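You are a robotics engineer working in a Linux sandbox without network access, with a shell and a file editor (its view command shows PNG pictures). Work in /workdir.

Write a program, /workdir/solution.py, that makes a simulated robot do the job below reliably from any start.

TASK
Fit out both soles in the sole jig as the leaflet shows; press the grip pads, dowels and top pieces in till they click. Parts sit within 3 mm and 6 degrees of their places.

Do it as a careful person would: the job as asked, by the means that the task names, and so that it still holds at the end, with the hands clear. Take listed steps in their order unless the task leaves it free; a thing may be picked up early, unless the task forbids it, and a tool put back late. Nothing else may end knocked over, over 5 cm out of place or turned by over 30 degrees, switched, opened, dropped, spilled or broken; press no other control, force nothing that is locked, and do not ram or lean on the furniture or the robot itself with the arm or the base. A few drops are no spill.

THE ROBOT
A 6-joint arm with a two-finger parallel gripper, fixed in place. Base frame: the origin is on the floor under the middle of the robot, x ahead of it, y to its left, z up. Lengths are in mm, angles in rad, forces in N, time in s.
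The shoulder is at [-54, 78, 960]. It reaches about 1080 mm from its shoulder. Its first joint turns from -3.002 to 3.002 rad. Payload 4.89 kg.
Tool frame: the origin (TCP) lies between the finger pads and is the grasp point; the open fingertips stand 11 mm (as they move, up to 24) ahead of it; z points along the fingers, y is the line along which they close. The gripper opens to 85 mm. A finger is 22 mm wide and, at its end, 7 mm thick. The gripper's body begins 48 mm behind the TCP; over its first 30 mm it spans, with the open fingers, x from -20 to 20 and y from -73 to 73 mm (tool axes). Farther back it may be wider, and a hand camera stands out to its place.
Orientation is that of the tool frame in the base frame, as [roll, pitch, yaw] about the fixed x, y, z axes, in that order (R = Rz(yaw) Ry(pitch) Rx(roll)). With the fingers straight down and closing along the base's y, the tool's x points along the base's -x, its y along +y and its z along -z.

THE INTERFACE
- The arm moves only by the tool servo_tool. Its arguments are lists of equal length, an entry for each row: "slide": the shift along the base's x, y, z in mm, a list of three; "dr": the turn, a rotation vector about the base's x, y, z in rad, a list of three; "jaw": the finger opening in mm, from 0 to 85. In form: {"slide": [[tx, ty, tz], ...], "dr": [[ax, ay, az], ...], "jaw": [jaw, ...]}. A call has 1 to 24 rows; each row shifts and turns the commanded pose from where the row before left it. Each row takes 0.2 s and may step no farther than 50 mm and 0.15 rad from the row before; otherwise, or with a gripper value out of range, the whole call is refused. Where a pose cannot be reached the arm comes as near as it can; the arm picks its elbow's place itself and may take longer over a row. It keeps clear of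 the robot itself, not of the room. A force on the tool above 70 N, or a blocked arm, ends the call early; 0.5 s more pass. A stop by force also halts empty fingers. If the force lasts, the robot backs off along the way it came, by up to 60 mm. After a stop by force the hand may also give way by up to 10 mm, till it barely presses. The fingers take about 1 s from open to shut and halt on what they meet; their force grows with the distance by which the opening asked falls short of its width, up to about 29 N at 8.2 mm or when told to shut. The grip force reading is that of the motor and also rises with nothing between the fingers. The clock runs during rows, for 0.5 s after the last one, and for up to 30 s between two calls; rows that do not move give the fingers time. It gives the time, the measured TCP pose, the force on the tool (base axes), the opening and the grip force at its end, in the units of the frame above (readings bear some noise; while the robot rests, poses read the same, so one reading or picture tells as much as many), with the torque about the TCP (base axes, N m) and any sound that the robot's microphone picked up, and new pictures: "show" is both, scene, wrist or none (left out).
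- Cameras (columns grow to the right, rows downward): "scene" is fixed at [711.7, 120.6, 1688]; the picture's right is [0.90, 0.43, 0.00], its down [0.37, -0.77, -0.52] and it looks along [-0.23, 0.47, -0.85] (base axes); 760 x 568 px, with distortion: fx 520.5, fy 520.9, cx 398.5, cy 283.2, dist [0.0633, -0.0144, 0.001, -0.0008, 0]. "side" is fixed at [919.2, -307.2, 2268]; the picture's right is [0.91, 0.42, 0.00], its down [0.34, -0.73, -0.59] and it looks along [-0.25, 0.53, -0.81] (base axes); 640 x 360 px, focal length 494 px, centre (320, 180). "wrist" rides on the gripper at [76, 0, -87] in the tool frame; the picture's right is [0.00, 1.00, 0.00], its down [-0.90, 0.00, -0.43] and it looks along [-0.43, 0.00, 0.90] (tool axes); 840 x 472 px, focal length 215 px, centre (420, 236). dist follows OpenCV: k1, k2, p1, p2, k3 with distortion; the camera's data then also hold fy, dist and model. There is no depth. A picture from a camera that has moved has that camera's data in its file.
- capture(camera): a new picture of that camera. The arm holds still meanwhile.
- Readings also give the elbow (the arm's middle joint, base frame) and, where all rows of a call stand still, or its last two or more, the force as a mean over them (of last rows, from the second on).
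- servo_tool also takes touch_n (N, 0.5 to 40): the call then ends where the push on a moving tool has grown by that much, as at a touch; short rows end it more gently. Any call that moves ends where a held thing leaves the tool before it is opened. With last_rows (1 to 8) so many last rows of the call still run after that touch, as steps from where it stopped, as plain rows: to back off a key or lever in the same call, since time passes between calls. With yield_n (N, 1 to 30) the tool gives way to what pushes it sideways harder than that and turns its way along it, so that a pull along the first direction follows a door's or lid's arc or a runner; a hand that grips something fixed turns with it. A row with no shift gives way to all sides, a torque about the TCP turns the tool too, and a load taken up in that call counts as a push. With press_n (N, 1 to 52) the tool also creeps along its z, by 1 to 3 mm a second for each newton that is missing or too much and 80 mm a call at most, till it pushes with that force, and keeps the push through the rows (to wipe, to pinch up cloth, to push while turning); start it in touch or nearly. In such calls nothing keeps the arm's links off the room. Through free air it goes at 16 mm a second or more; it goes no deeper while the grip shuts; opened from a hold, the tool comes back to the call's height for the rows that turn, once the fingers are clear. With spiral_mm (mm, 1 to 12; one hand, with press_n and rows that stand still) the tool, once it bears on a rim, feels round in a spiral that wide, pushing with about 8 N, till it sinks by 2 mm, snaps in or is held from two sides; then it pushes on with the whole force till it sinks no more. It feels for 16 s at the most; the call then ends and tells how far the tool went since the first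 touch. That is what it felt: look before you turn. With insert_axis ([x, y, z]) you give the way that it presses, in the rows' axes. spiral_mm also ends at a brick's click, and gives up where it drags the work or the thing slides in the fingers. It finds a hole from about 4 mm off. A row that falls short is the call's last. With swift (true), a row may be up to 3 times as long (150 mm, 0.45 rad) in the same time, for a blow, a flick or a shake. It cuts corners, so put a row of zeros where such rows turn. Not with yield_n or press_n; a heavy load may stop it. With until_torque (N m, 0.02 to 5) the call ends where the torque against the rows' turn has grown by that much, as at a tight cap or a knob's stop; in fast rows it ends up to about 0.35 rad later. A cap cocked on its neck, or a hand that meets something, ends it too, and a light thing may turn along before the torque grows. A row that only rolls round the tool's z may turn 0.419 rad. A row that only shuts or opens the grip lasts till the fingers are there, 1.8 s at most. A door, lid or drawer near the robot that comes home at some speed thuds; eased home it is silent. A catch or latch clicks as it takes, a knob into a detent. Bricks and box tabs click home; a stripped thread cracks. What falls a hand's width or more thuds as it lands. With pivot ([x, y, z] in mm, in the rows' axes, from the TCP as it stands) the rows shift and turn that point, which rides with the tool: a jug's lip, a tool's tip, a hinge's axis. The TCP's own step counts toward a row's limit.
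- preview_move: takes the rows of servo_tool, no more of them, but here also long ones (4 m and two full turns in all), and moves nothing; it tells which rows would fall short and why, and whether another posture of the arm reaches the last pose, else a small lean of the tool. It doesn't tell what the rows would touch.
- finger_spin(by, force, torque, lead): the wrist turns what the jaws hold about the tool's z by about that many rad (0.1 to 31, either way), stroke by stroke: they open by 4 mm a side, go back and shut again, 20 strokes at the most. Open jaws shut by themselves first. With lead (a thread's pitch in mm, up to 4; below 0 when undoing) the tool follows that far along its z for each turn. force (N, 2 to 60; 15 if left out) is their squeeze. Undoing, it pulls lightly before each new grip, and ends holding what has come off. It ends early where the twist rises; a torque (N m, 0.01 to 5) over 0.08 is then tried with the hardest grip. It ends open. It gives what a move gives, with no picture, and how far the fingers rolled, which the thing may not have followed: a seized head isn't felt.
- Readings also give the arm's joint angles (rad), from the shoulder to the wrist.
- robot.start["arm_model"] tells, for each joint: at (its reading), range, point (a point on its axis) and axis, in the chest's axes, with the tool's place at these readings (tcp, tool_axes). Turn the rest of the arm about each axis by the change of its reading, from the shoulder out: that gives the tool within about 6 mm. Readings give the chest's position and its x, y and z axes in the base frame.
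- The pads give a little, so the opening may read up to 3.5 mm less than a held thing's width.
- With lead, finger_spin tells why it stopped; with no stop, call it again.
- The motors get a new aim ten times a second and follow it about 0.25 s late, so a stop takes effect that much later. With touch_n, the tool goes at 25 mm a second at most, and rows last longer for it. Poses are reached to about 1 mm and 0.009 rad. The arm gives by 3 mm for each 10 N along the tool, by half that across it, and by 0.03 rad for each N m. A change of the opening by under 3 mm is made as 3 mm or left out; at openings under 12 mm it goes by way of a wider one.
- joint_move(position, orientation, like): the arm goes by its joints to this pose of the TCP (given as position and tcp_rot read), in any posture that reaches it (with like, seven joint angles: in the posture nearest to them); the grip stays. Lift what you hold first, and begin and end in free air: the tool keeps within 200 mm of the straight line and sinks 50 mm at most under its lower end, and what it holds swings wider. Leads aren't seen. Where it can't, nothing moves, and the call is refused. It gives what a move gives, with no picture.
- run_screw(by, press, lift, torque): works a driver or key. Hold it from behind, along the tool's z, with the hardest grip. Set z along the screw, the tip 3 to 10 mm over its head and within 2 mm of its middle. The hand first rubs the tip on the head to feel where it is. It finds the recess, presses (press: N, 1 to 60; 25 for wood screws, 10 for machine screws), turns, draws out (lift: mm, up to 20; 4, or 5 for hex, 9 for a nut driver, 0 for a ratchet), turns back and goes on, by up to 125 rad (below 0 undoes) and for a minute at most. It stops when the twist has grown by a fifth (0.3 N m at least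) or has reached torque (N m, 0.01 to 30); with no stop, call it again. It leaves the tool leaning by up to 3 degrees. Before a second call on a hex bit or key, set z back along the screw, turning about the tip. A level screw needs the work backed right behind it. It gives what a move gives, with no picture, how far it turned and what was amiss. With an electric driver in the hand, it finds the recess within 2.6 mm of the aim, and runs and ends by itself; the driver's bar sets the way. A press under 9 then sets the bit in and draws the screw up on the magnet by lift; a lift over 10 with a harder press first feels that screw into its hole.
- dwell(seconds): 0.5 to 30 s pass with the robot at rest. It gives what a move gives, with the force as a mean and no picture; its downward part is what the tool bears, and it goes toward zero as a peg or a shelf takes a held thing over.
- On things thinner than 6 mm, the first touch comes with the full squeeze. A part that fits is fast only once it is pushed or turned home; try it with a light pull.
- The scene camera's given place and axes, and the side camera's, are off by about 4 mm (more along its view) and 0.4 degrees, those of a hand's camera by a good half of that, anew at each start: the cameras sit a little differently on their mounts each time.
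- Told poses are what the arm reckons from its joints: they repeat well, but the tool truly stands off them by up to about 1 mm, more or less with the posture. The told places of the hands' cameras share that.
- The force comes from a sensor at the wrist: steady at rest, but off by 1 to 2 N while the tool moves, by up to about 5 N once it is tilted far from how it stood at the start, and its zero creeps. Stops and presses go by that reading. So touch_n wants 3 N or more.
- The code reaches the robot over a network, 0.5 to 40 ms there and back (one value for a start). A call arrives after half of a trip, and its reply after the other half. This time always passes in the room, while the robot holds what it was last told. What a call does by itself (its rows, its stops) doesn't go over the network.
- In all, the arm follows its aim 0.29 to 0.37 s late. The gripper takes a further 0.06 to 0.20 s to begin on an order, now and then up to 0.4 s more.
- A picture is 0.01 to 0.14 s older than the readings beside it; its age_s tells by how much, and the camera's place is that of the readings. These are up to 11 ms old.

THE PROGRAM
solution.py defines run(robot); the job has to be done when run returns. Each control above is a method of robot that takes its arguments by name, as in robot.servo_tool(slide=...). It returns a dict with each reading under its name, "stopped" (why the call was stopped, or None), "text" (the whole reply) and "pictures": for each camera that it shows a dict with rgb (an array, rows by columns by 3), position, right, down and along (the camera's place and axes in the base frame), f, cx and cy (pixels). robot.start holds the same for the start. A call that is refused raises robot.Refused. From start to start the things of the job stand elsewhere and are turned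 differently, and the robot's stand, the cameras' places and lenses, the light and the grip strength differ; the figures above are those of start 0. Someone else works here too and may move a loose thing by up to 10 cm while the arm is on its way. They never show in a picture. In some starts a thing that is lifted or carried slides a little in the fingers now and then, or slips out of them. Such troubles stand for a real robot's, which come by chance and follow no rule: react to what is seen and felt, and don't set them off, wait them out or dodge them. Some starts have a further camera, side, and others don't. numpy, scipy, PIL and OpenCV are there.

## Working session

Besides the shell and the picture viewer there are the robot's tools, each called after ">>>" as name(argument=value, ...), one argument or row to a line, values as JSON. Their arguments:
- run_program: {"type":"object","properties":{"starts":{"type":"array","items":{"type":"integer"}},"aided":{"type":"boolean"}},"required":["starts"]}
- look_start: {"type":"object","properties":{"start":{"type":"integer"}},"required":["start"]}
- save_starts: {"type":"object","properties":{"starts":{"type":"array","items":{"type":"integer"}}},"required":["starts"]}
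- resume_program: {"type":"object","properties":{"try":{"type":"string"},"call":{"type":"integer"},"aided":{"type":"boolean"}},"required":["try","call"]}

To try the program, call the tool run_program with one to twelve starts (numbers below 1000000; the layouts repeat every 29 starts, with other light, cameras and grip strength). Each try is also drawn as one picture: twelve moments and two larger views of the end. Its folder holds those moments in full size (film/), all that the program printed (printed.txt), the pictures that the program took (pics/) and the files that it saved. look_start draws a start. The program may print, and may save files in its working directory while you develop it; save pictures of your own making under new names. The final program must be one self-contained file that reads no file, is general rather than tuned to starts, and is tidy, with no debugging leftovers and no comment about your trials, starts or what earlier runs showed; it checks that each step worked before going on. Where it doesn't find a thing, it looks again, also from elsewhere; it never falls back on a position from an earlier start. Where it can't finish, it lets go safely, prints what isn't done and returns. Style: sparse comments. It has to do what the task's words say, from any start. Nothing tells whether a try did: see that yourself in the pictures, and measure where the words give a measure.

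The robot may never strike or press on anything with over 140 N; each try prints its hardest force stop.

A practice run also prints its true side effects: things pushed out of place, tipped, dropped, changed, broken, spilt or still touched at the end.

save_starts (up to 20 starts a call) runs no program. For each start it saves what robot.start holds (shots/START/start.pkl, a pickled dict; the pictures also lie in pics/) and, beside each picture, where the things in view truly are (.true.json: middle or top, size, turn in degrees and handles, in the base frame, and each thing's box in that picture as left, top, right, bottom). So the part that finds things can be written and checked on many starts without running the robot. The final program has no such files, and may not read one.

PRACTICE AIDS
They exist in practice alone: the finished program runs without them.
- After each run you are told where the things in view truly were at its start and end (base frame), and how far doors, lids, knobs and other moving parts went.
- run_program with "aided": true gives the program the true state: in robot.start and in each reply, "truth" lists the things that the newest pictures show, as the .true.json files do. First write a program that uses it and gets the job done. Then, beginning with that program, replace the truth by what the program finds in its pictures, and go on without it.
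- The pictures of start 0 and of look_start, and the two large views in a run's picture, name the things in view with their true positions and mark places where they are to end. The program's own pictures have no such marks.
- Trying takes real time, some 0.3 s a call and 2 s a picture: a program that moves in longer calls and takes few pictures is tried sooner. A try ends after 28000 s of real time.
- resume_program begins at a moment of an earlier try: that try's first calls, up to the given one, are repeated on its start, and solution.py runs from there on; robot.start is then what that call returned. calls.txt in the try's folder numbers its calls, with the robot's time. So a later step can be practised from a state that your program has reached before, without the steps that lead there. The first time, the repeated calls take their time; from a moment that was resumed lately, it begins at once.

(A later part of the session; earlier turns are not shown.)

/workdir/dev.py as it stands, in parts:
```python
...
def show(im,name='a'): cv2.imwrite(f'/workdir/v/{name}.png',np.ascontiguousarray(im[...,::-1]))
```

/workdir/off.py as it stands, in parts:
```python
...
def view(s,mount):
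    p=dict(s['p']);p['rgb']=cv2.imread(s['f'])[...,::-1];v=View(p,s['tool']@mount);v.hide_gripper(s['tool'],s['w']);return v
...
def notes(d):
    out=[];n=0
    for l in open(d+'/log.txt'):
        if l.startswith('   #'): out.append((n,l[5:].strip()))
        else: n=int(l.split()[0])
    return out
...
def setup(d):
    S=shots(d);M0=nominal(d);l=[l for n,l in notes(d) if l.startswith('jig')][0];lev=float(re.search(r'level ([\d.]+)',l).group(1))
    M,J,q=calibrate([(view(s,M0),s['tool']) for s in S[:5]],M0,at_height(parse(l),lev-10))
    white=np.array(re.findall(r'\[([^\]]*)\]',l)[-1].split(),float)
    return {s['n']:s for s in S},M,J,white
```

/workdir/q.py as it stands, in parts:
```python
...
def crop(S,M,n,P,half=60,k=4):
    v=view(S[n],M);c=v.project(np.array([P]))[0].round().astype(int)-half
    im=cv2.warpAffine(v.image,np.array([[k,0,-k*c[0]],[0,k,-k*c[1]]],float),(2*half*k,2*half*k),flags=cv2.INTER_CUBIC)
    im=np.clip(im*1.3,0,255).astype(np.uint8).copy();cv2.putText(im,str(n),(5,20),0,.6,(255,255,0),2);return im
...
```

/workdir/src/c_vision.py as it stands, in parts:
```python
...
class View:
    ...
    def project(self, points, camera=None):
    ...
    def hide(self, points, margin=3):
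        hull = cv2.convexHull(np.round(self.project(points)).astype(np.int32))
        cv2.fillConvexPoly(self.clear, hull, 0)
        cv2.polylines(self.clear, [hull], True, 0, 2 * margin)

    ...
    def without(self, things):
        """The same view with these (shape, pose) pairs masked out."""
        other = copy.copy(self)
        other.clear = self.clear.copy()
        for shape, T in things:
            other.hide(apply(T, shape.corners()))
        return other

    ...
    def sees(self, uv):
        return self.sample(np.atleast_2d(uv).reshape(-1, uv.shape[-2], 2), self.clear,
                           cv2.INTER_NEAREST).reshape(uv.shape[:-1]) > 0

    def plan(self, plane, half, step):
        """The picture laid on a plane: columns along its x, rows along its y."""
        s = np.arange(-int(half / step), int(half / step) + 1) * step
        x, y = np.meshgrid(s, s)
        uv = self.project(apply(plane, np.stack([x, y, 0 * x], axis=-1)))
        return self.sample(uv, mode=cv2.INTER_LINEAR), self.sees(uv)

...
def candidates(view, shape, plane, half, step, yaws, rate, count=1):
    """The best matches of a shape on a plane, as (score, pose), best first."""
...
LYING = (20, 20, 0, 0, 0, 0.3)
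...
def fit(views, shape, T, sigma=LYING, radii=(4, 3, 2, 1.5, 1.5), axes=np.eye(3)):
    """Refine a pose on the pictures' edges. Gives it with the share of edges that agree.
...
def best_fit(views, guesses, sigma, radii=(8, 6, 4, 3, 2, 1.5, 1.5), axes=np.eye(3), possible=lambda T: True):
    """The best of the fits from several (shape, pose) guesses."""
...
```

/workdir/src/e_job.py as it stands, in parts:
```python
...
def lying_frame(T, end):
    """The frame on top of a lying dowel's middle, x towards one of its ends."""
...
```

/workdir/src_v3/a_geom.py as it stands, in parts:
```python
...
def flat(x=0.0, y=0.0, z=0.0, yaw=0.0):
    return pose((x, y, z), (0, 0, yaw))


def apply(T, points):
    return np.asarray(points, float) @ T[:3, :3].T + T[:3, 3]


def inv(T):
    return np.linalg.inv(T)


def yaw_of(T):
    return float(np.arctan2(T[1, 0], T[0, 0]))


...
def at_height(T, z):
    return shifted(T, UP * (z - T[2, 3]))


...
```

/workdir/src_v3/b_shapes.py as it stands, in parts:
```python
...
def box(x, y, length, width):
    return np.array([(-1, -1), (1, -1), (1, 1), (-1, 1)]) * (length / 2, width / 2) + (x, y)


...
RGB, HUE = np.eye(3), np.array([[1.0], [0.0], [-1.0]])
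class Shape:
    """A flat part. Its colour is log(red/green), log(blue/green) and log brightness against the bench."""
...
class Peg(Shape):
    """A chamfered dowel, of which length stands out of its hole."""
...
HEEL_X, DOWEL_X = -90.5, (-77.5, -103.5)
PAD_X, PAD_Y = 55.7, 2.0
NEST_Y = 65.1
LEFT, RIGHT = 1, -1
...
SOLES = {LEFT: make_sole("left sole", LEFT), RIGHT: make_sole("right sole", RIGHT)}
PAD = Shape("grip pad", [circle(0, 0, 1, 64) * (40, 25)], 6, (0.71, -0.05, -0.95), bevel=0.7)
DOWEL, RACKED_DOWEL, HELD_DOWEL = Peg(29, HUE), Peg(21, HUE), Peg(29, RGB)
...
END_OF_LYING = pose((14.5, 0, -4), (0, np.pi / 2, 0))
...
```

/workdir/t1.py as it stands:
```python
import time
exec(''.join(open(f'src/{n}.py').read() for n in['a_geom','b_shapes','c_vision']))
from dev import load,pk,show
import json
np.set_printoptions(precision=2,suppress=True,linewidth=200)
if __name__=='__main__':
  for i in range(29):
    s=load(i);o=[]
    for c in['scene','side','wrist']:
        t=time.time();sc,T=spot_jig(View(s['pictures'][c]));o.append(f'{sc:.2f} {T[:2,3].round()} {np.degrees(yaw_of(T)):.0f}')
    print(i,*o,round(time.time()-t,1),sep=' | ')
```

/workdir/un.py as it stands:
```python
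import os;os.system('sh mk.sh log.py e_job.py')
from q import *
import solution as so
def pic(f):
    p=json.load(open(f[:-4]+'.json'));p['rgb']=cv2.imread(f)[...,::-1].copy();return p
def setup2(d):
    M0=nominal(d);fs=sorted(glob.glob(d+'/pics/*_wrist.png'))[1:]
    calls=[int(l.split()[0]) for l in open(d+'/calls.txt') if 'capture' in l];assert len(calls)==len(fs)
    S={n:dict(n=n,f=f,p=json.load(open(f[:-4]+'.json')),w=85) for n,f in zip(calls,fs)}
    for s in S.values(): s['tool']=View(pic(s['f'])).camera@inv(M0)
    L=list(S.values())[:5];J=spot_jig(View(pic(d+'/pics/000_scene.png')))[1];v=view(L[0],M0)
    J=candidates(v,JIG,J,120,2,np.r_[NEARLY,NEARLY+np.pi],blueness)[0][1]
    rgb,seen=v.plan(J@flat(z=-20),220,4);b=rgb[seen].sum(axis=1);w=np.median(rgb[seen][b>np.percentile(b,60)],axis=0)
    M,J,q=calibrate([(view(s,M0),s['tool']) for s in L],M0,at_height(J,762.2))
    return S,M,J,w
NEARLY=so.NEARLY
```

```bash
cd /workdir; tail -32 runs/042_start52/log.txt | cut -c1-260
```

```text
   # hunt [(0.07, [-96.0, -271.0]), (0.07, [-131.0, -175.0]), (0.07, [-105.0, -171.0]), (0.05, [36.0, 139.0]), (0.05, [37.0, -137.0]), (0.04, [-92.0, -277.0]), (0.03, [36.0, 129.0]), (0.03, [36.0, -126.0]), (0.03, [-145.0, -180.0]), (0.01, [-135.0, -202.0]), (
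328 t426.4 9r [-221.2, 197.6, -0.2] j85.0  -> [167.5, 875.7, 960.7] F[0.3, 0.1, -0.2] w85.2 g0.1 mean force: [-0.63, 0.04, 0.35]
329 capture {'camera': 'wrist'}
   # hunt [(0.13, [-69.0, 611.0]), (0.07, [-72.0, 574.0]), (0.05, [19.0, 434.0]), (0.05, [17.0, 157.0]), (0.03, [18.0, 424.0]), (0.03, [-14.0, 569.0]), (0.02, [30.0, 424.0]), (0.02, [16.0, 168.0]), (0.0, [-235.0, 188.0]), (0.0, [-235.0, 206.0]), (0.0, [-235.0,
330 t429.3 9r [-145.9, 29.9, -95.6] j85.0  -> [22.1, 906.0, 864.5] F[0.1, 0.4, -0.2] w85.2 g0.2 mean force: [-0.25, 0.62, -0.48]
331 capture {'camera': 'wrist'}
332 t430.6 3r [-44.0, -4.3, 0.6] j85.0  -> [-22.6, 901.3, 865.3] F[-0.2, 0.2, -0.5] w85.2 g0.0 mean force: [-0.46, 0.17, -0.61]
333 capture {'camera': 'wrist'}
334 t432.1 4r [48.0, 3.7, -0.2] j85.0  -> [26.0, 904.8, 865.0] F[-0.4, 0.6, -0.6] w85.2 g0.1 mean force: [-0.28, 0.41, -0.6]
335 capture {'camera': 'wrist'}
   # examine dowel [-0.07, -0.1, -0.08] [-32.28 980.76 807.09] [-56.03, 1081.98, 788.94] yaw 144.74 tilt [-47.96, 22.82] 0.58 in jig [-107.12  600.16   26.85]
336 t438.0 22r [680.9, -347.2, 95.1] j85.0  -> [706.5, 557.2, 960.0] F[-0.8, 0.7, -0.2] w85.2 g0.0 mean force: [-0.26, 0.06, -0.01]
337 capture {'camera': 'wrist'}
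   # hunt [(0.21, [-100.0, -265.0]), (0.08, [11.0, -287.0]), (0.08, [-101.0, -282.0]), (0.07, [43.0, -318.0]), (0.07, [11.0, -301.0]), (0.05, [49.0, -322.0]), (0.05, [-99.0, -273.0]), (0.05, [11.0, -292.0]), (0.05, [15.0, -307.0]), (0.05, [16.0, -278.0]), (0.0
338 t440.7 8r [-99.9, -37.5, -94.9] j85.0  -> [606.4, 519.7, 865.9] F[-0.6, 0.0, 0.1] w85.2 g0.0 mean force: [-0.41, 0.25, -0.34]
339 capture {'camera': 'wrist'}
340 t442.2 4r [-56.4, 7.2, -0.8] j85.0  -> [550.3, 526.8, 864.4] F[0.3, 0.0, -0.6] w85.2 g0.0 mean force: [-0.19, -0.09, -0.56]
341 capture {'camera': 'wrist'}
342 t444.6 4r [63.2, -63.7, 0.7] j85.0  -> [612.7, 464.1, 864.9] F[-0.4, 0.4, -0.3] w85.2 g0.0 mean force: [-0.33, 0.21, -0.5]
343 capture {'camera': 'wrist'}
   # examine dowel [0.01, 0.01, 0.02] [563.94 468.44 788.91] [557.77, 479.63, 765.96] yaw -125.64 tilt [-38.72, 42.21] 0.48 in jig [ -97.44 -259.77    3.87]
344 t449.9 13r [-126.5, 309.6, 95.2] j85.0  -> [486.8, 773.1, 960.3] F[-0.1, -0.5, -0.6] w85.2 g0.1 mean force: [-0.3, -0.12, -0.23]
345 capture {'camera': 'wrist'}
   # hunt [(0.13, [281.0, 39.0]), (0.13, [290.0, 62.0]), (0.13, [281.0, 41.0]), (0.12, [296.0, -29.0]), (0.11, [288.0, -53.0]), (0.1, [288.0, 63.0]), (0.1, [68.0, -279.0]), (0.09, [287.0, 51.0]), (0.06, [295.0, 48.0]), (0.05, [171.0, 136.0]), (0.05, [296.0, -3
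346 t452.1 6r [38.0, 4.9, -95.2] j85.0  -> [525.3, 777.8, 865.1] F[-0.2, -0.2, -0.5] w85.2 g0.0 mean force: [-0.03, 0.39, -0.65]
347 capture {'camera': 'wrist'}
348 t453.4 3r [-36.5, 21.0, -0.0] j85.0  -> [488.2, 799.1, 865.6] F[-0.6, -0.3, -0.2] w85.2 g0.0 mean force: [-0.77, -0.04, -0.47]
349 capture {'camera': 'wrist'}
350 t454.9 4r [60.5, -36.4, -0.5] j85.0  -> [549.0, 762.3, 865.0] F[-0.8, 0.9, -0.6] w85.2 g0.1 mean force: [-0.4, 0.3, -0.55]
351 capture {'camera': 'wrist'}
   # examine dowel [0.0, -0.02, 0.0] [594.56 938.09 762.55] [615.73, 952.28, 776.09] yaw 14.14 tilt [54.29, 18.31] 0.89 in jig [277.21  34.14  14.  ]
352 t457.1 4r [-14.0, -21.9, 105.1] j85.0  -> [534.7, 739.9, 970.1] F[-0.7, 0.2, -0.6] w85.2 g0.0 
```

View /workdir/runs/042_start52/film.png

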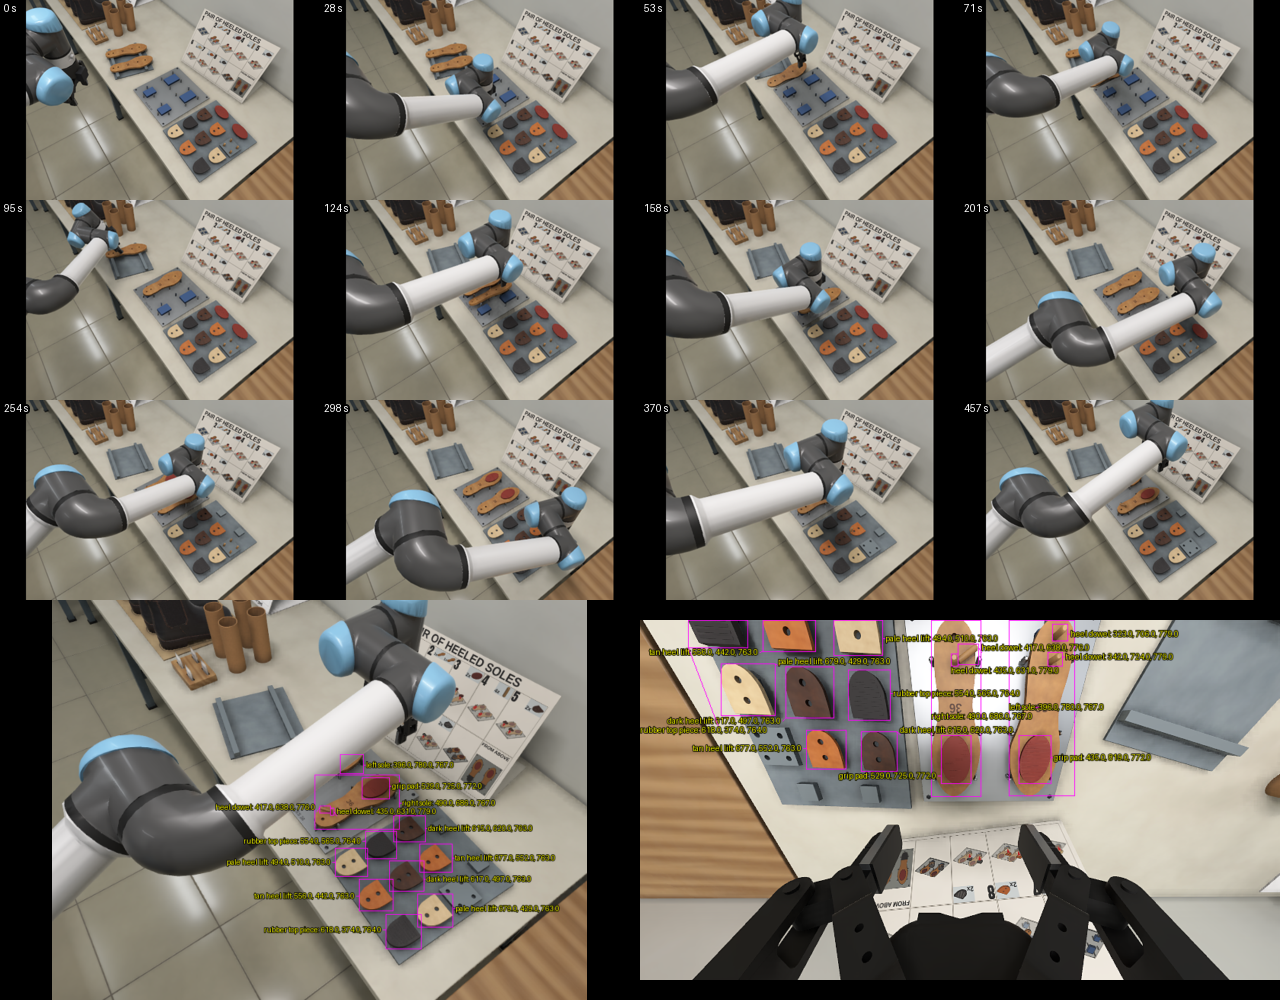

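```bash
cd /workdir; grep -n "INJECT\|TROUBLE\|=====" runs/042_start52/log.txt | tail -6; awk '/INJECT/{n=NR} {l[NR]=$0} END{for(i=n-6;i<n+40;i++) print substr(l[i],1,230)}' runs/042_start52/log.txt; ls runs/042_start52/pics | tail -40 | tr '\n' ' '; cat q.py off.py res.py
```

```text
337:   # INJECT 9 13
340:   # TROUBLE injected
382:   # ===== dowel on the right sole
394:   # INJECT 5 14
397:   # TROUBLE injected
446:   # ===== dowel on the right sole
   # pregrasp [0.6, 0.18, 0.0] yaw -0.00 tilt [0.0, 0.0] 1.0
278 t353.8 2r [0.1, -0.5, -0.8] j24.0  -> [766.3, 483.0, 823.8] F[-0.3, 0.1, 0.1] w22.4 g0.1 
279 t355.9 7r [0.0, 0.0, -33.8] j24.0 {'touch_n': 5} -> [766.4, 482.5, 790.1] F[-0.4, 0.0, 0.3] w22.4 g0.0 
280 t356.7 1r [0.0, 0.0, 0.0] j24.0  -> [766.5, 482.5, 789.8] F[-0.4, -0.2, -0.2] w22.4 g0.1 mean force: [-0.37, -0.16, -0.01]
281 t358.4 2r [0.0, 0.0, 0.0] j0.0  -> [766.5, 482.5, 789.8] F[-0.6, -0.3, 0.1] w8.0 g40.9 mean force: [-0.37, -0.15, 0.04]
   # hold [-0.22 -0.25  0.17]
   # INJECT 5 14
282 t361.5 8r [-226.7, 117.0, 54.0] j20.0  -> [540.3, 598.9, 843.8] F[-0.4, -0.4, 0.3] w20.4 g0.0 
283 t364.1 3r [0, 0, 0] j0.0  -> [539.2, 599.6, 844.3] F[-0.4, -0.3, -0.7] w0.0 g32.9 mean force: [-0.39, -0.28, 0.1]
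   # TROUBLE injected
284 t365.3 2r [0.0, 0.0, 0.0] j8.0  -> [539.2, 599.6, 844.3] F[-0.3, -0.4, -0.8] w8.0 g0.0 mean force: [-0.38, -0.44, -0.74]
285 t366.1 1r [-0.1, -0.0, 25.0] j8.0  -> [539.0, 599.5, 868.6] F[-0.2, 0.3, -0.7] w8.0 g0.1 
286 t368.0 6r [-53.0, 83.7, -18.5] j8.0  -> [486.9, 683.8, 850.2] F[-0.4, 0.1, 0.5] w8.0 g0.0 mean force: [-0.35, 0.38, -0.1]
287 capture {'camera': 'wrist'}
   # sole [0.98, -0.44, 0.0] yaw -0.08 tilt [0.0, 0.0] 0.96
   # plugged 0.49494293 TRUE [-85.0, -48.0, 14.0] tilt 90
288 t370.3 8r [40.2, -95.9, 109.9] j85.0  -> [526.3, 587.0, 960.6] F[-0.4, 0.6, -0.3] w84.8 g0.2 mean force: [-0.28, 0.01, -0.38]
289 capture {'camera': 'wrist'}
   # hunt [(0.49, [25.0, -297.0]), (0.35, [32.0, -304.0]), (0.16, [22.0, -295.0]), (0.16, [36.0, -308.0]), (0.1, [12.0, -305.0]), (0.1, [-151.0, -277.0]), (0.09, [45.0, -321.0]), (0.08, [-30.0, -361.0]), (0.07, [-49.0, -361.0]), (
290 t373.4 10r [185.4, -2.8, -95.5] j85.0  -> [712.3, 584.1, 865.4] F[0.0, 0.3, 0.1] w84.8 g0.1 mean force: [0.11, 0.25, -0.46]
291 capture {'camera': 'wrist'}
292 t374.9 4r [-57.1, 7.3, -0.3] j85.0  -> [655.1, 591.5, 864.7] F[0.2, -0.5, -0.2] w84.8 g0.2 mean force: [-0.35, -0.26, -0.48]
293 capture {'camera': 'wrist'}
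294 t376.5 5r [63.6, -63.8, 0.4] j85.0  -> [718.8, 527.6, 864.8] F[-0.7, 0.0, -0.6] w84.8 g0.0 mean force: [-0.34, -0.09, -0.51]
295 capture {'camera': 'wrist'}
   # examine dowel [0.27, 0.44, 0.43] [654.99 537.45 784.69] [654.01, 539.35, 796.05] yaw -0.01 tilt [0.65, -0.02] 0.84 in jig [  12.88 -285.39   33.96] TRUE [13.0, -285.0, 19.0] tilt 0
296 t380.0 9r [-64.6, 11.7, -38.7] j24.0  -> [653.2, 539.6, 826.0] F[-0.4, -0.1, -0.4] w23.6 g0.0 mean force: [-0.18, -0.02, -0.63]
297 t381.0 2r [0.8, -0.2, 0.0] j24.0  -> [654.3, 539.6, 825.7] F[0.1, -0.1, -0.3] w23.6 g0.1 
298 t382.5 4r [0.0, 0.0, -16.8] j24.0 {'touch_n': 5} -> [654.1, 539.5, 809.2] F[0.0, 0.1, 0.1] w23.6 g0.1 
299 t383.3 1r [0.0, 0.0, 0.0] j24.0  -> [654.1, 539.5, 809.3] F[-0.2, 0.2, 0.2] w23.6 g0.1 mean force: [-0.22, 0.25, 0.07]
300 t385.4 2r [0.0, 0.0, 0.0] j0.0  -> [654.1, 539.5, 809.3] F[-0.5, 0.1, -0.2] w8.0 g41.4 mean force: [-0.21, 0.27, 0.05]
   # hold [ 0.06  0.15 -0.36]
301 t388.0 10r [-134.1, 177.7, 60.0] j0.0  -> [520.4, 716.9, 869.1] F[-0.3, 0.2, -0.2] w8.0 g41.0 mean force: [-0.36, 0.27, -0.14]
   # again dowel
302 capture {'camera': 'wrist'}
   # sole [-0.62, -0.0, 0.0] yaw 0.06 tilt [0.0, 0.0] 0.97
303 t390.1 7r [-131.3, -38.9, -24.8] j0.0  -> [389.1, 678.4, 844.4] F[-0.7, -0.4, 0.3] w8.0 g40.7 mean force: [-0.54, -0.04, -0.26]
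304 capture {'camera': 'wrist'}
   # held [-0.47, 0.55, 0.0] yaw -0.00 tilt [-0.0, -0.0] 0.9
   # loose [-1.07, 0.25, 0.01] yaw -0.00 tilt [-1.93, 0.0] 1.0
305 t391.6 4r [46.8, -46.1, -27.1] j0.0  -> [436.5, 631.8, 817.0] F[-0.3, 0.4, 0.1] w8.0 g41.0 
306 t392.7 2r [-0.5, 0.4, 0.2] j0.0  -> [436.1, 632.9, 817.0] F[-1.0, -0.3, 0.5] w8.0 g40.9 
307 t393.7 2r [-0.1, -0.4, 0.2] j0.0  -> [435.2, 632.3, 818.0] F[-0.8, -0.1, -0.4] w8.0 g40.8 
308 t394.8 2r [0.6, -0.0, -0.6] j0.0  -> [436.4, 631.7, 817.1] F[-0.3, 0.1, -0.5] w8.0 g41.5 
   # err [-0.1, -0.78, 9.81] yaw 0.01 tilt [0.1, -0.01]
309 t396.5 11r [0.0, 0.0, -15.0] j0.0 {'touch_n': 5} -> [436.2, 632.0, 813.6] F[0.0, -0.1, 0.4] w8.0 g40.7 stopped in row 6: the force on the tool changed by as much as was asked; the commanded pose now lies on the row's line, as 
340_wrist.json 340_wrist.png 343_wrist.json 343_wrist.png 356_wrist.json 356_wrist.png 358_wrist.json 358_wrist.png 361_wrist.json 361_wrist.png 363_wrist.json 363_wrist.png 365_wrist.json 365_wrist.png 367_wrist.json 367_wrist.png 369_wrist.json 369_wrist.png 371_wrist.json 371_wrist.png 373_wrist.json 373_wrist.png 375_wrist.json 375_wrist.png 378_wrist.json 378_wrist.png 380_wrist.json 380_wrist.png 382_wrist.json 382_wrist.png 384_wrist.json 384_wrist.png 386_wrist.json 386_wrist.png 388_wrist.json 388_wrist.png 390_wrist.json 390_wrist.png 392_wrist.json 392_wrist.png from off import *
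import sys
def crop(S,M,n,P,half=60,k=4):
    v=view(S[n],M);c=v.project(np.array([P]))[0].round().astype(int)-half
    im=cv2.warpAffine(v.image,np.array([[k,0,-k*c[0]],[0,k,-k*c[1]]],float),(2*half*k,2*half*k),flags=cv2.INTER_CUBIC)
    im=np.clip(im*1.3,0,255).astype(np.uint8).copy();cv2.putText(im,str(n),(5,20),0,.6,(255,255,0),2);return im
def held(d,ns,half=60,k=3,z=25):
    S,M,J,w=setup(d)
    return np.hstack([crop(S,M,n,apply(S[n]['tool'],(0,0,z)),half,k) for n in ns])
if __name__=='__main__':
    a=held('runs/014_start5',[146,154,172],40,5);b=held('runs/014_start9',[202,207],100,3)
    show(np.vstack([a,b]))
from t1 import *
import glob
def desc(T): return f'{T[:3,3].round(2).tolist()} yaw {np.degrees(yaw_of(T)):.2f} tilt {np.degrees(T[:3,2][:2]).round(2).tolist()}'
def toolof(r):
    T=pose(r['position']);T[:3,:3]=Rot.from_euler('xyz',r['tcp_rot']).as_matrix();return T
def shots(d):
    rec,start=pk(d+'/rec.pkl')[:2];files=sorted(glob.glob(d+'/pics/*_wrist.png'),key=lambda f:int(f.split('/')[-1].split('_')[0]))
    caps=[];last=start
    for n,(name,k,r) in enumerate(rec,1):
        if name=='capture':
            if k['camera']=='wrist': caps.append((n,r['pictures']['wrist'],last))
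        elif name!='preview_move': last=r
    files=files[len(files)-len(caps):];out=[]
    for f,(n,p,r) in zip(files,caps):
        out.append(dict(n=n,f=f,p=p,tool=toolof(r),w=r['gripper_width']))
    return out
def view(s,mount):
    p=dict(s['p']);p['rgb']=cv2.imread(s['f'])[...,::-1];v=View(p,s['tool']@mount);v.hide_gripper(s['tool'],s['w']);return v
def nominal(d):
    i=int(d.split('start')[-1]);s=load(i%29);return inv(toolof(s))@View(s['pictures']['wrist']).camera
def over(v,shape,T,r=1.5,k=6,half=30,walls=True):
    c=v.project(apply(T,(0,0,-shape.thick/2))[None])[0].round().astype(int)-half
    im=cv2.warpAffine(v.image*(.6+.4*v.clear[...,None]),np.array([[k,0,-k*c[0]],[0,k,-k*c[1]]],float),(2*half*k,2*half*k),flags=cv2.INTER_CUBIC)
    im=np.clip(im*1.3,0,255).astype(np.uint8).copy()
    P,uv,n,_=match_edges(v,shape,T,r,walls)
    for a in v.project(apply(T,shape.contour(v,T,r,walls)[0])): cv2.circle(im,tuple(((a-c)*k).round().astype(int).tolist()),1,(0,255,0),-1)
    for a in uv: cv2.circle(im,tuple(((a-c)*k).round().astype(int).tolist()),1,(255,0,255),-1)
    return im
import re
def notes(d):
    out=[];n=0
    for l in open(d+'/log.txt'):
        if l.startswith('   #'): out.append((n,l[5:].strip()))
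        else: n=int(l.split()[0])
    return out
def parse(l):
    m=re.search(r'\[([-\d.]+), ([-\d.]+), ([-\d.]+)\] yaw ([-\d.]+)',l);x,y,z,a=map(float,m.groups());return flat(x,y,z,np.radians(a))
def setup(d):
    S=shots(d);M0=nominal(d);l=[l for n,l in notes(d) if l.startswith('jig')][0];lev=float(re.search(r'level ([\d.]+)',l).group(1))
    M,J,q=calibrate([(view(s,M0),s['tool']) for s in S[:5]],M0,at_height(parse(l),lev-10))
    white=np.array(re.findall(r'\[([^\]]*)\]',l)[-1].split(),float)
    return {s['n']:s for s in S},M,J,white
"""python3 res.py runs/DIR ndone nsteps [code]: dev build that carries on from a resumed moment"""
import sys
from un import *
d,nd,ns=sys.argv[1],int(sys.argv[2]),int(sys.argv[3]);extra=sys.argv[4] if len(sys.argv)>4 else ''
S,M,J,w=(setup if os.path.exists(d+'/log.txt') else setup2)(d)
am=load(int(d.split('start')[-1])%29)['arm_model'];am={k:np.array(v).tolist() for k,v in am.items()}
open('solution.py','a').write(f'''
def run(robot):
    st=dict(robot.start);st.setdefault('arm_model',{am!r})
    st['pictures']=robot.capture(camera='wrist')['pictures']
    class P:
        start=st;Refused=robot.Refused
        def __getattr__(s,n): return getattr(robot,n)
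    r=Logged(P());job=Job(r);job.mount=np.array({M.tolist()});job.jig=np.array({J.tolist()});job.white=np.array({w.tolist()});job.level=job.jig[2,3]+10
    r.note('jig',desc(job.jig),1,'level',job.level,job.white)
    job.done,job.todo=job.todo[:{nd}],job.todo[{nd}:];job.soles={{s.side:job.nest(s.side) for s in job.done[:2]}}
    r.job=job
    try:
        {extra or 'pass'}
        for _ in range({ns}):
            r.note('=====',job.todo[0].name);r.step(job);job.fit_part(job.todo[0]);job.done.append(job.todo.pop(0))
    except GiveUp as e: print('gave up',e)
    finally: r.save()
''')
```

```bash
cd /workdir; cat > m1.py <<'EOF'
from q import *
d='runs/042_start52'
S,M,J,w=setup(d)
P=np.array([417,638,776.])
ns=[n for n in S if n>=287]
ims=[]
for n in ns:
    v=view(S[n],M);uv=v.project(P[None])
    if v.sees(uv)[0] and np.linalg.norm(v.camera[:2,3]-P[:2])<220: ims.append(crop(S,M,n,P,40,4))
ims=ims[:12]
while len(ims)%4: ims.append(ims[0]*0)
show(np.vstack([np.hstack(ims[i:i+4]) for i in range(0,len(ims),4)]))
EOF
python3 m1.py
```

```text
(no output)
```

View /workdir/v/a.png

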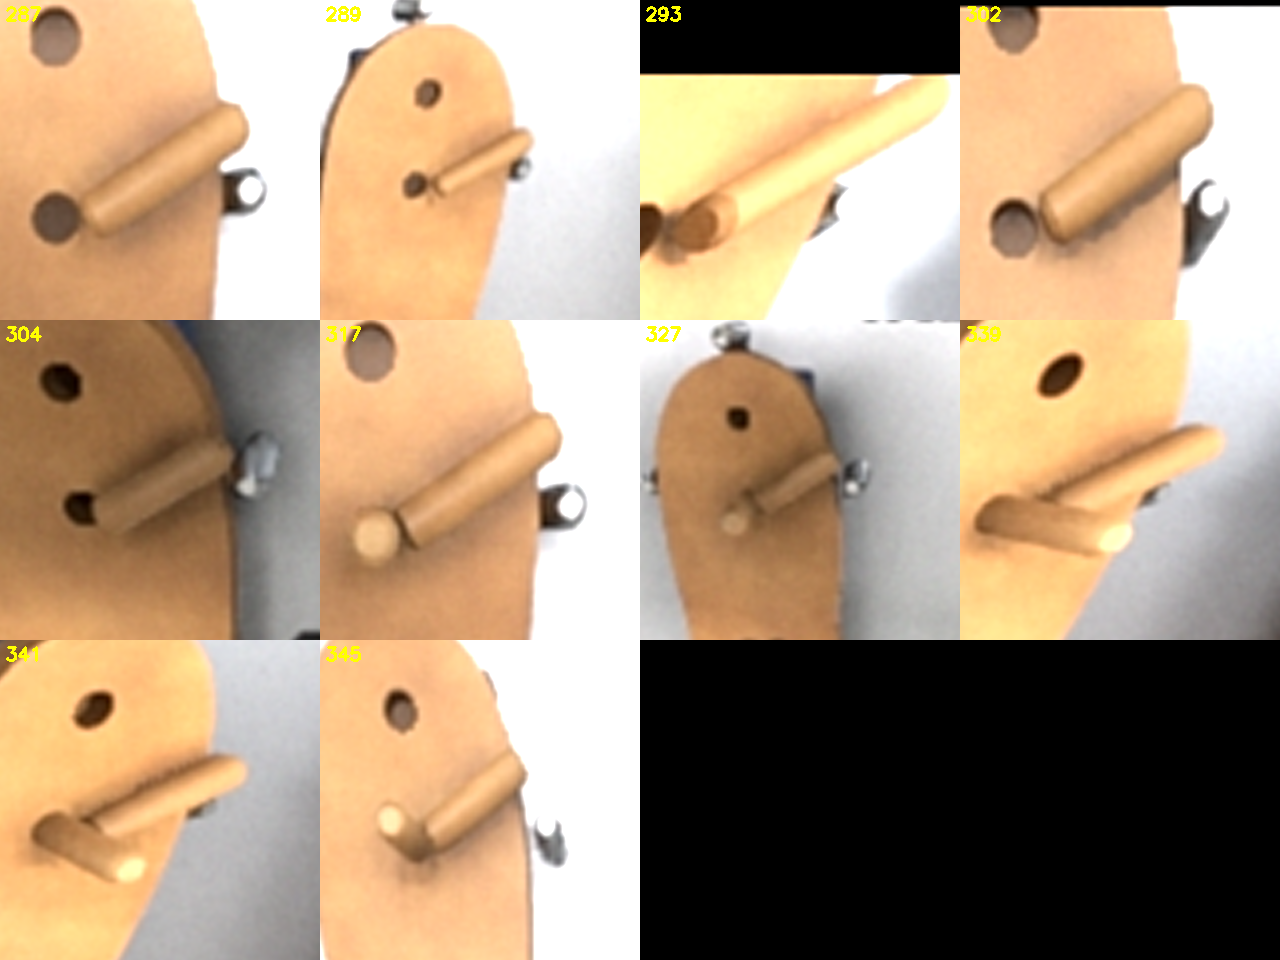

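```bash
cd /workdir; grep -h "# examine dowel" runs/0[2-4]*/log.txt | python3 -c "
import sys,re
rows=[]
for l in sys.stdin:
    s=eval(re.search(r'dowel (\[[^\]]*\])',l).group(1));m=re.search(r'\] ([\d.]+) in jig \[([^\]]*)\]',l)
    if not m: continue
    p=[round(float(x)) for x in m.group(2).split()]
    rows.append((max(s),float(m.group(1)),p,l.split('TRUE')[1].strip() if 'TRUE' in l else ''))
for r in sorted(rows):
    if r[1]>=.6 and r[0]<.35: print(r)
print(len(rows))
"; grep -h "# examine [^d]\|# examine dark" runs/0[2-4]*/log.txt | python3 -c "
import sys,re
rows=[]
for l in sys.stdin:
    s=eval(re.search(r' (\[[^\]]*\])',l).group(1));m=re.search(r'\] ([\d.]+) in jig \[([^\]]*)\]',l)
    if not m: continue
    p=[round(float(x)) for x in m.group(2).split()]
    rows.append((max(s),float(m.group(1)),l.split()[2],p,l.split('TRUE')[1].strip() if 'TRUE' in l else ''))
for r in sorted(rows):
    if r[1]>=.6 and r[0]<.4: print(r)
print(len(rows))
"
```

```text
(0.0, 0.89, [277, 34, 14], '')
(0.17, 0.61, [226, 4, 60], '')
(0.17, 0.91, [-52, -106, 13], '[-52.0, -106.0, -0.0] tilt 0')
(0.18, 0.65, [223, 251, 32], '')
(0.21, 0.63, [224, 251, 31], '')
(0.21, 0.94, [-32, -315, 15], '[-31.0, -315.0, 1.0] tilt 0')
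(0.22, 0.63, [228, 252, 28], '')
(0.23, 0.68, [243, 258, 16], '')
(0.24, 0.72, [248, 260, 12], '')
(0.24, 0.75, [273, 267, -7], '')
(0.25, 0.7, [238, 257, 18], '')
(0.26, 0.61, [222, 251, 32], '')
(0.27, 0.77, [270, 265, -4], '')
(0.28, 0.96, [38, -436, 16], '[37.0, -436.0, 0.0] tilt 0')
(0.3, 0.6, [269, 72, 32], '')
88
(0.2, 0.98, 'right', [-18, 59, 21], '[-18.0, 57.0, 15.0] tilt 0')
235
```

```bash
cd /workdir; cat t1.py | head -30; cat > m2.py <<'EOF'
from q import *
import sys
BAR=Shape("dowel",[box(0,0,30,11)],8,(0,0,0))
def shading(rgb):
    level=cv2.GaussianBlur(np.log(np.maximum(rgb,0)+8),(0,0),0.8)
    dy,dx=np.gradient(level,axis=(0,1))
    return np.clip((np.hypot(dx,dy).mean(axis=2)-0.008)/0.02,0,1)
def search(v,side,sole,fitted):
    v=v.without(fitted)
    inside=np.zeros_like(v.clear);cv2.fillPoly(inside,[np.round(v.project(apply(sole,np.c_[SOLES[side].outlines[0],np.zeros(len(SOLES[side].outlines[0]))]))).astype(np.int32)],1)
    v.clear&=cv2.erode(inside,np.ones((7,7),np.uint8))
    for h in SOLES[side].holes: v.hide(apply(sole,np.c_[h,np.zeros(len(h))]))
    return v,candidates(v,BAR,sole@flat(z=4),125,1,np.radians(np.arange(0,180,10)),shading,3)
if __name__=='__main__':
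  d='runs/042_start52'
  S,M,J,w=setup(d);lev=J[2,3]+10
  ims=[]
  for n in (287,289,302,317,327,345,257,262):
    if n not in S: continue
    for side in (RIGHT,LEFT):
        v=view(S[n],M);nest=at_height(J@flat(0,side*NEST_Y),lev)
        sole,sh=fit([v],SOLES[side],nest,LYING,(5,4,3,2,1.5))
        fitted=[(PAD,sole@flat(PAD_X,side*PAD_Y,6))]+[(DOWEL,sole@flat(x,0,22)) for x in (DOWEL_X if side==LEFT else DOWEL_X[:int(n>310)])]
        v2,f=search(v,side,sole,fitted)
        print(n,side,round(sh,2),[(round(s,2),(inv(J)@T)[:2,3].round().tolist(),round(np.degrees(yaw_of(T)))) for s,T in f])
        rgb,seen=v2.plan(sole@flat(z=4),130,1)
        ims.append(np.vstack([np.clip(rgb,0,255)[75:185],np.repeat(np.where(seen,shading(rgb),.3)[75:185,:,None]*255,3,2)]).astype(np.uint8))
  while len(ims)%4: ims.append(ims[0]*0)
  show(np.vstack([np.hstack(ims[i:i+4]) for i in range(0,len(ims),4)]))
EOF
python3 m2.py
```

```text
import time
exec(''.join(open(f'src/{n}.py').read() for n in['a_geom','b_shapes','c_vision']))
from dev import load,pk,show
import json
np.set_printoptions(precision=2,suppress=True,linewidth=200)
if __name__=='__main__':
  for i in range(29):
    s=load(i);o=[]
    for c in['scene','side','wrist']:
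        t=time.time();sc,T=spot_jig(View(s['pictures'][c]));o.append(f'{sc:.2f} {T[:2,3].round()} {np.degrees(yaw_of(T)):.0f}')
    print(i,*o,round(time.time()-t,1),sep=' | ')
287 -1 0.82 [(0.33, [-23.0, -64.0], 125), (0.17, [8.0, -51.0], 125), (0.15, [-82.0, -51.0], -155)]
287 1 0.79 [(0.42, [-24.0, 60.0], 125), (0.14, [-73.0, 59.0], 125), (0.1, [13.0, 74.0], 105)]
289 -1 0.78 [(0.36, [-24.0, -67.0], 125), (0.22, [-84.0, -55.0], -175), (0.08, [10.0, -61.0], 115)]
289 1 0.76 [(0.35, [-25.0, 62.0], 125), (0.05, [10.0, 63.0], 155), (0.02, [-70.0, 58.0], 55)]
302 -1 0.84 [(0.34, [-23.0, -63.0], 125), (0.22, [-81.0, -50.0], -165), (0.14, [12.0, -64.0], 125)]
302 1 0.78 [(0.41, [-23.0, 60.0], 125), (0.18, [-72.0, 59.0], 125), (0.13, [13.0, 64.0], 155)]
317 -1 0.74 [(0.34, [-23.0, -64.0], 125), (0.11, [7.0, -50.0], 125), (0.1, [-75.0, -73.0], 85)]
317 1 0.78 [(0.43, [-25.0, 60.0], 125), (0.14, [-74.0, 60.0], 125), (0.09, [-99.0, 62.0], 135)]
327 -1 0.74 [(0.2, [-24.0, -66.0], 125), (0.07, [-84.0, -47.0], 55), (0.02, [12.0, -65.0], 155)]
327 1 0.74 [(0.3, [-24.0, 64.0], 115), (0.04, [-71.0, 62.0], 135), (0.03, [-46.0, 55.0], 135)]
345 -1 0.72 [(0.39, [-23.0, -65.0], 125), (0.21, [-83.0, -48.0], -145), (0.11, [-73.0, -70.0], 65)]
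345 1 0.77 [(0.38, [-23.0, 63.0], 125), (0.15, [-73.0, 61.0], 125), (0.11, [-99.0, 64.0], 135)]
257 -1 0.96 [(0.41, [-19.0, -75.0], 125), (0.29, [-76.0, -61.0], -155), (0.15, [22.0, -87.0], 165)]
257 1 0.11 [(-0.24, [-143.0, -54.0], 66), (-0.24, [-127.0, -57.0], 66), (-0.24, [-111.0, -59.0], 66)]
```

View /workdir/v/a.png

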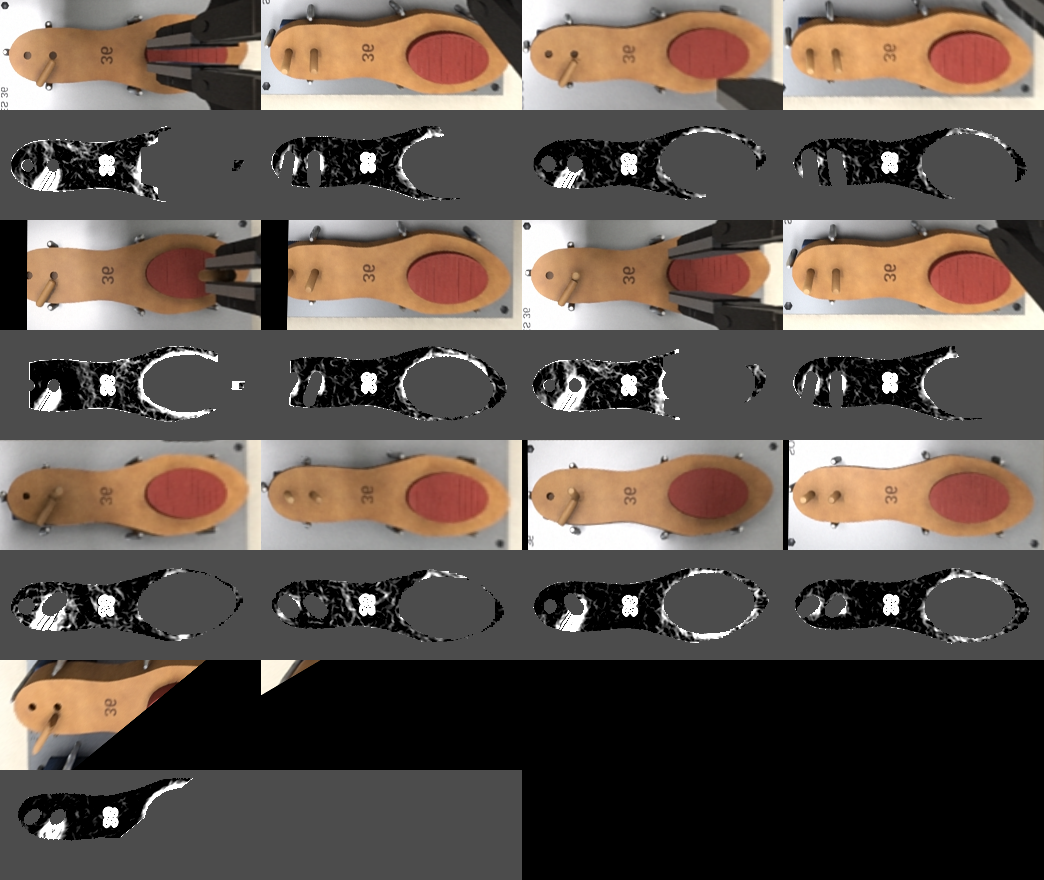

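```bash
cd /workdir; cat > m2.py <<'EOF'
from q import *
import sys
BAR=Shape("dowel",[box(0,0,24,3)],8,(0,0,0))
def ridges(rgb):
    level=np.log(np.maximum(rgb,0).sum(axis=2)+20)
    return 0.3+np.clip((cv2.GaussianBlur(level,(0,0),1.2)-cv2.GaussianBlur(level,(0,0),2.5))/0.04,-0.7,0.7)
def search(v,side,sole,fitted):
    v=v.without(fitted)
    return v,candidates(v,BAR,sole@flat(z=7),125,1,np.radians(np.arange(0,180,10)),ridges,40)
if __name__=='__main__':
  d='runs/042_start52'
  S,M,J,w=setup(d);lev=J[2,3]+10
  ims=[]
  for n in (287,289,302,317,327,345):
    if n not in S: continue
    for side in (RIGHT,LEFT):
        v=view(S[n],M);nest=at_height(J@flat(0,side*NEST_Y),lev)
        sole,sh=fit([v],SOLES[side],nest,LYING,(5,4,3,2,1.5))
        fitted=[(PAD,sole@flat(PAD_X,side*PAD_Y,6))]+[(Peg(22,HUE),sole@flat(x,0,22)) for x in (DOWEL_X if side==LEFT else DOWEL_X[:int(n>310)])]
        v2,f=search(v,side,sole,fitted)
        f=[(s,T) for s,T in f if cv2.pointPolygonTest(SOLES[side].outlines[0].astype(np.float32),tuple((inv(sole)@T)[:2,3]),True)>3][:4]
        o=[]
        for s,T in f:
            T2,sh=best_fit([v2],[(HELD_DOWEL,T@flat(dd,0,1)@END_OF_LYING) for dd in(0,5,-5)],(0,20,20,.3,0,0),(3,2,1.5,1.5))
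            o.append((round(s,2),(inv(J)@T)[:2,3].round().tolist(),round(sh,2),lying_frame(T2,1)[:2,3].round().tolist() if 0 else apply(T2,(0,0,-14.5)).round().tolist()))
        print(n,side,o)
        rgb,seen=v2.plan(sole@flat(z=4),130,1)
        ims.append(np.vstack([np.clip(rgb,0,255)[75:185],np.repeat(np.clip(np.where(seen,ridges(rgb),.3),0,1)[75:185,:,None]*255,3,2)]).astype(np.uint8))
  while len(ims)%4: ims.append(ims[0]*0)
  show(np.vstack([np.hstack(ims[i:i+4]) for i in range(0,len(ims),4)]))
EOF
python3 m2.py
```

```text
287 -1 [(0.94, [-82.0, -50.0], 0.75, [418.0, 639.0, 776.0])]
287 1 [(0.66, [66.0, 103.0], 0.75, [420.0, 849.0, 776.0]), (0.65, [47.0, 103.0], 0.36, [401.0, 835.0, 776.0]), (0.43, [15.0, 92.0], 0.46, [389.0, 808.0, 776.0])]
289 -1 [(0.89, [-84.0, -49.0], 0.68, [417.0, 638.0, 776.0])]
289 1 []
302 -1 [(0.8, [-83.0, -51.0], 0.7, [417.0, 639.0, 776.0]), (0.54, [12.0, -96.0], 0.46, [520.0, 674.0, 776.0])]
302 1 [(0.58, [-31.0, 87.0], 0.13, [359.0, 774.0, 776.0]), (0.56, [-62.0, 89.0], 0.13, [337.0, 753.0, 776.0]), (0.47, [-48.0, 88.0], 0.12, [351.0, 764.0, 776.0]), (0.44, [75.0, 95.0], 0.79, [434.0, 855.0, 776.0])]
317 -1 [(0.89, [-83.0, -52.0], 0.7, [417.0, 637.0, 776.0]), (0.57, [113.0, -61.0], 0.52, [563.0, 765.0, 776.0])]
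317 1 [(0.67, [66.0, 103.0], 0.41, [415.0, 847.0, 776.0]), (0.67, [53.0, 103.0], 0.62, [409.0, 838.0, 776.0]), (0.63, [40.0, 103.0], 0.35, [399.0, 831.0, 776.0]), (0.49, [10.0, 90.0], 0.52, [388.0, 807.0, 776.0])]
327 -1 [(0.94, [-86.0, -46.0], 0.65, [418.0, 638.0, 776.0])]
327 1 [(0.53, [64.0, 32.0], 0.78, [469.0, 805.0, 776.0]), (0.48, [116.0, 74.0], 0.61, [471.0, 863.0, 776.0])]
345 -1 [(0.82, [-84.0, -51.0], 0.78, [426.0, 636.0, 776.0])]
345 1 [(0.4, [24.0, 30.0], 0.51, [443.0, 772.0, 776.0]), (0.37, [77.0, 34.0], 0.8, [471.0, 807.0, 776.0])]
```

```bash
cd /workdir; cat > m3.py <<'EOF'
from m2 import *
import glob,os
from multiprocessing import Pool
def one(d):
    try: S,M,J,w=setup(d)
    except Exception as e: return d,None
    lev=J[2,3]+10;N=notes(d);k=-1;out=[]
    seats=[(LEFT,DOWEL_X[0]),(LEFT,DOWEL_X[1]),(RIGHT,DOWEL_X[0]),(RIGHT,DOWEL_X[1])]
    for n,l in N:
        if l.startswith('===== dowel'): k+=1
        if l.startswith('plugged') and n in S and 0<=k<4:
            side=seats[k][0];v=view(S[n],M);nest=at_height(J@flat(0,side*NEST_Y),lev)
            sole,sh=fit([v],SOLES[side],nest,LYING,(5,4,3,2,1.5))
            fitted=[(PAD,sole@flat(PAD_X,side*PAD_Y,6))]+[(DOWEL,sole@flat(x,0,22)) for s,x in seats[:k] if s==side]
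            v2,f=search(v,side,sole,fitted)
            f=[(s,T) for s,T in f if cv2.pointPolygonTest(SOLES[side].outlines[0].astype(np.float32),tuple((inv(sole)@T)[:2,3]),True)>6][:1]
            out+=[(round(s,2),n,(inv(sole)@T)[:2,3].round().tolist()) for s,T in f]
    return d,sorted(out)[-2:]
ds=[d for d in sorted(glob.glob('runs/0[2-4]*')) if os.path.exists(d+'/rec.pkl') and 'plugged' in open(d+'/log.txt').read()]
print(len(ds))
with Pool(4) as p:
    for d,o in p.imap(one,ds[-36:]): print(d,o)
EOF
nproc; timeout 550 python3 m3.py
```

```text
2
49
runs/028_start24 [(0.56, 315, [111.0, -5.0]), (0.59, 354, [111.0, 5.0])]
runs/030_start30 [(0.52, 154, [-110.0, -8.0]), (1.11, 173, [-64.0, -14.0])]
runs/030_start31 [(0.5, 183, [-109.0, -7.0]), (0.52, 225, [-109.0, -7.0])]
runs/030_start32 [(0.5, 535, [-109.0, -4.0]), (0.56, 132, [114.0, -1.0])]
runs/030_start33 [(0.49, 129, [113.0, -2.0]), (0.51, 166, [111.0, -5.0])]
runs/031_start34 [(0.47, 144, [-110.0, -7.0]), (0.57, 182, [-109.0, -9.0])]
runs/031_start35 [(0.56, 130, [-110.0, -8.0]), (0.58, 169, [-109.0, -7.0])]
runs/032_start36 [(0.43, 132, [-110.0, -8.0]), (0.6, 113, [114.0, -1.0])]
runs/032_start37 [(0.59, 180, [-110.0, -7.0]), (0.61, 136, [-109.0, -7.0])]
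runs/032_start38 [(0.58, 114, [114.0, -1.0]), (0.64, 173, [-109.0, -7.0])]
runs/032_start39 [(0.56, 130, [-109.0, -9.0]), (0.6, 149, [114.0, 1.0])]
runs/032_start40 [(0.47, 145, [-109.0, -7.0]), (0.5, 188, [-109.0, -7.0])]
runs/032_start41 [(0.6, 143, [-110.0, -7.0]), (0.64, 184, [-110.0, -8.0])]
runs/032_start42 [(0.53, 206, [-109.0, -7.0]), (0.54, 163, [-109.0, -9.0])]
runs/032_start43 [(0.57, 159, [111.0, -5.0]), (0.57, 198, [111.0, 5.0])]
runs/032_start44 [(0.53, 133, [-109.0, -7.0]), (0.54, 177, [-109.0, -9.0])]
runs/032_start45 [(0.49, 177, [-110.0, -7.0]), (0.52, 134, [-109.0, -9.0])]
runs/032_start46 [(0.58, 178, [111.0, 5.0]), (0.6, 137, [111.0, -5.0])]
runs/032_start47 [(0.56, 142, [113.0, -2.0]), (0.56, 164, [-109.0, -7.0])]
runs/033_start48 [(0.41, 420, [-109.0, -7.0]), (0.44, 514, [-109.0, -9.0])]
runs/033_start49 [(0.54, 300, [110.0, 6.0]), (0.54, 304, [110.0, 6.0])]
runs/033_start50 [(0.55, 244, [114.0, -1.0]), (0.55, 266, [-109.0, -9.0])]
runs/033_start51 [(0.48, 178, [-109.0, -9.0]), (0.5, 131, [-109.0, -7.0])]
runs/033_start53 [(1.05, 271, [-97.0, 0.0]), (1.06, 292, [-97.0, 0.0])]
runs/034_start48 [(0.4, 290, [-103.0, -7.0]), (0.46, 345, [-110.0, -8.0])]
runs/034_start49 [(0.53, 283, [-109.0, -9.0]), (0.54, 257, [111.0, 5.0])]
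runs/034_start53 [(0.55, 237, [-110.0, -7.0]), (0.59, 165, [-109.0, -7.0])]
runs/036_start57 [(0.44, 207, [-110.0, -8.0]), (0.49, 143, [-110.0, -8.0])]
runs/036_start62 [(0.5, 124, [111.0, -5.0]), (0.52, 166, [-109.0, -9.0])]
runs/041_start54 [(0.57, 163, [113.0, 2.0]), (0.6, 185, [110.0, 6.0])]
runs/041_start59 [(0.55, 200, [111.0, 5.0]), (0.56, 155, [112.0, -3.0])]
runs/041_start62 [(0.51, 181, [-110.0, -8.0]), (0.52, 136, [111.0, -5.0])]
runs/041_start63 [(0.35, 139, [-109.0, -9.0]), (0.43, 185, [-104.0, -6.0])]
runs/042_start41 [(0.57, 142, [111.0, -5.0]), (0.62, 241, [111.0, 5.0])]
runs/042_start46 [(0.57, 154, [113.0, -2.0]), (0.57, 234, [-110.0, -8.0])]
runs/042_start52 [(0.92, 317, [-81.0, 10.0]), (0.94, 287, [-83.0, 15.0])]
```

```bash
cd /workdir; cat > m4.py <<'EOF'
from q import *
ims=[]
for d,ns,side in (('runs/030_start30',[173],None),('runs/033_start53',[271,292],None)):
    S,M,J,w=setup(d)
    for n in ns:
        v=view(S[n],M);c=v.camera[:3,3].copy();c[2]=772
        ims.append(crop(S,M,n,c,50,4))
show(np.hstack(ims))
EOF
python3 m4.py
```

```text
(no output)
```

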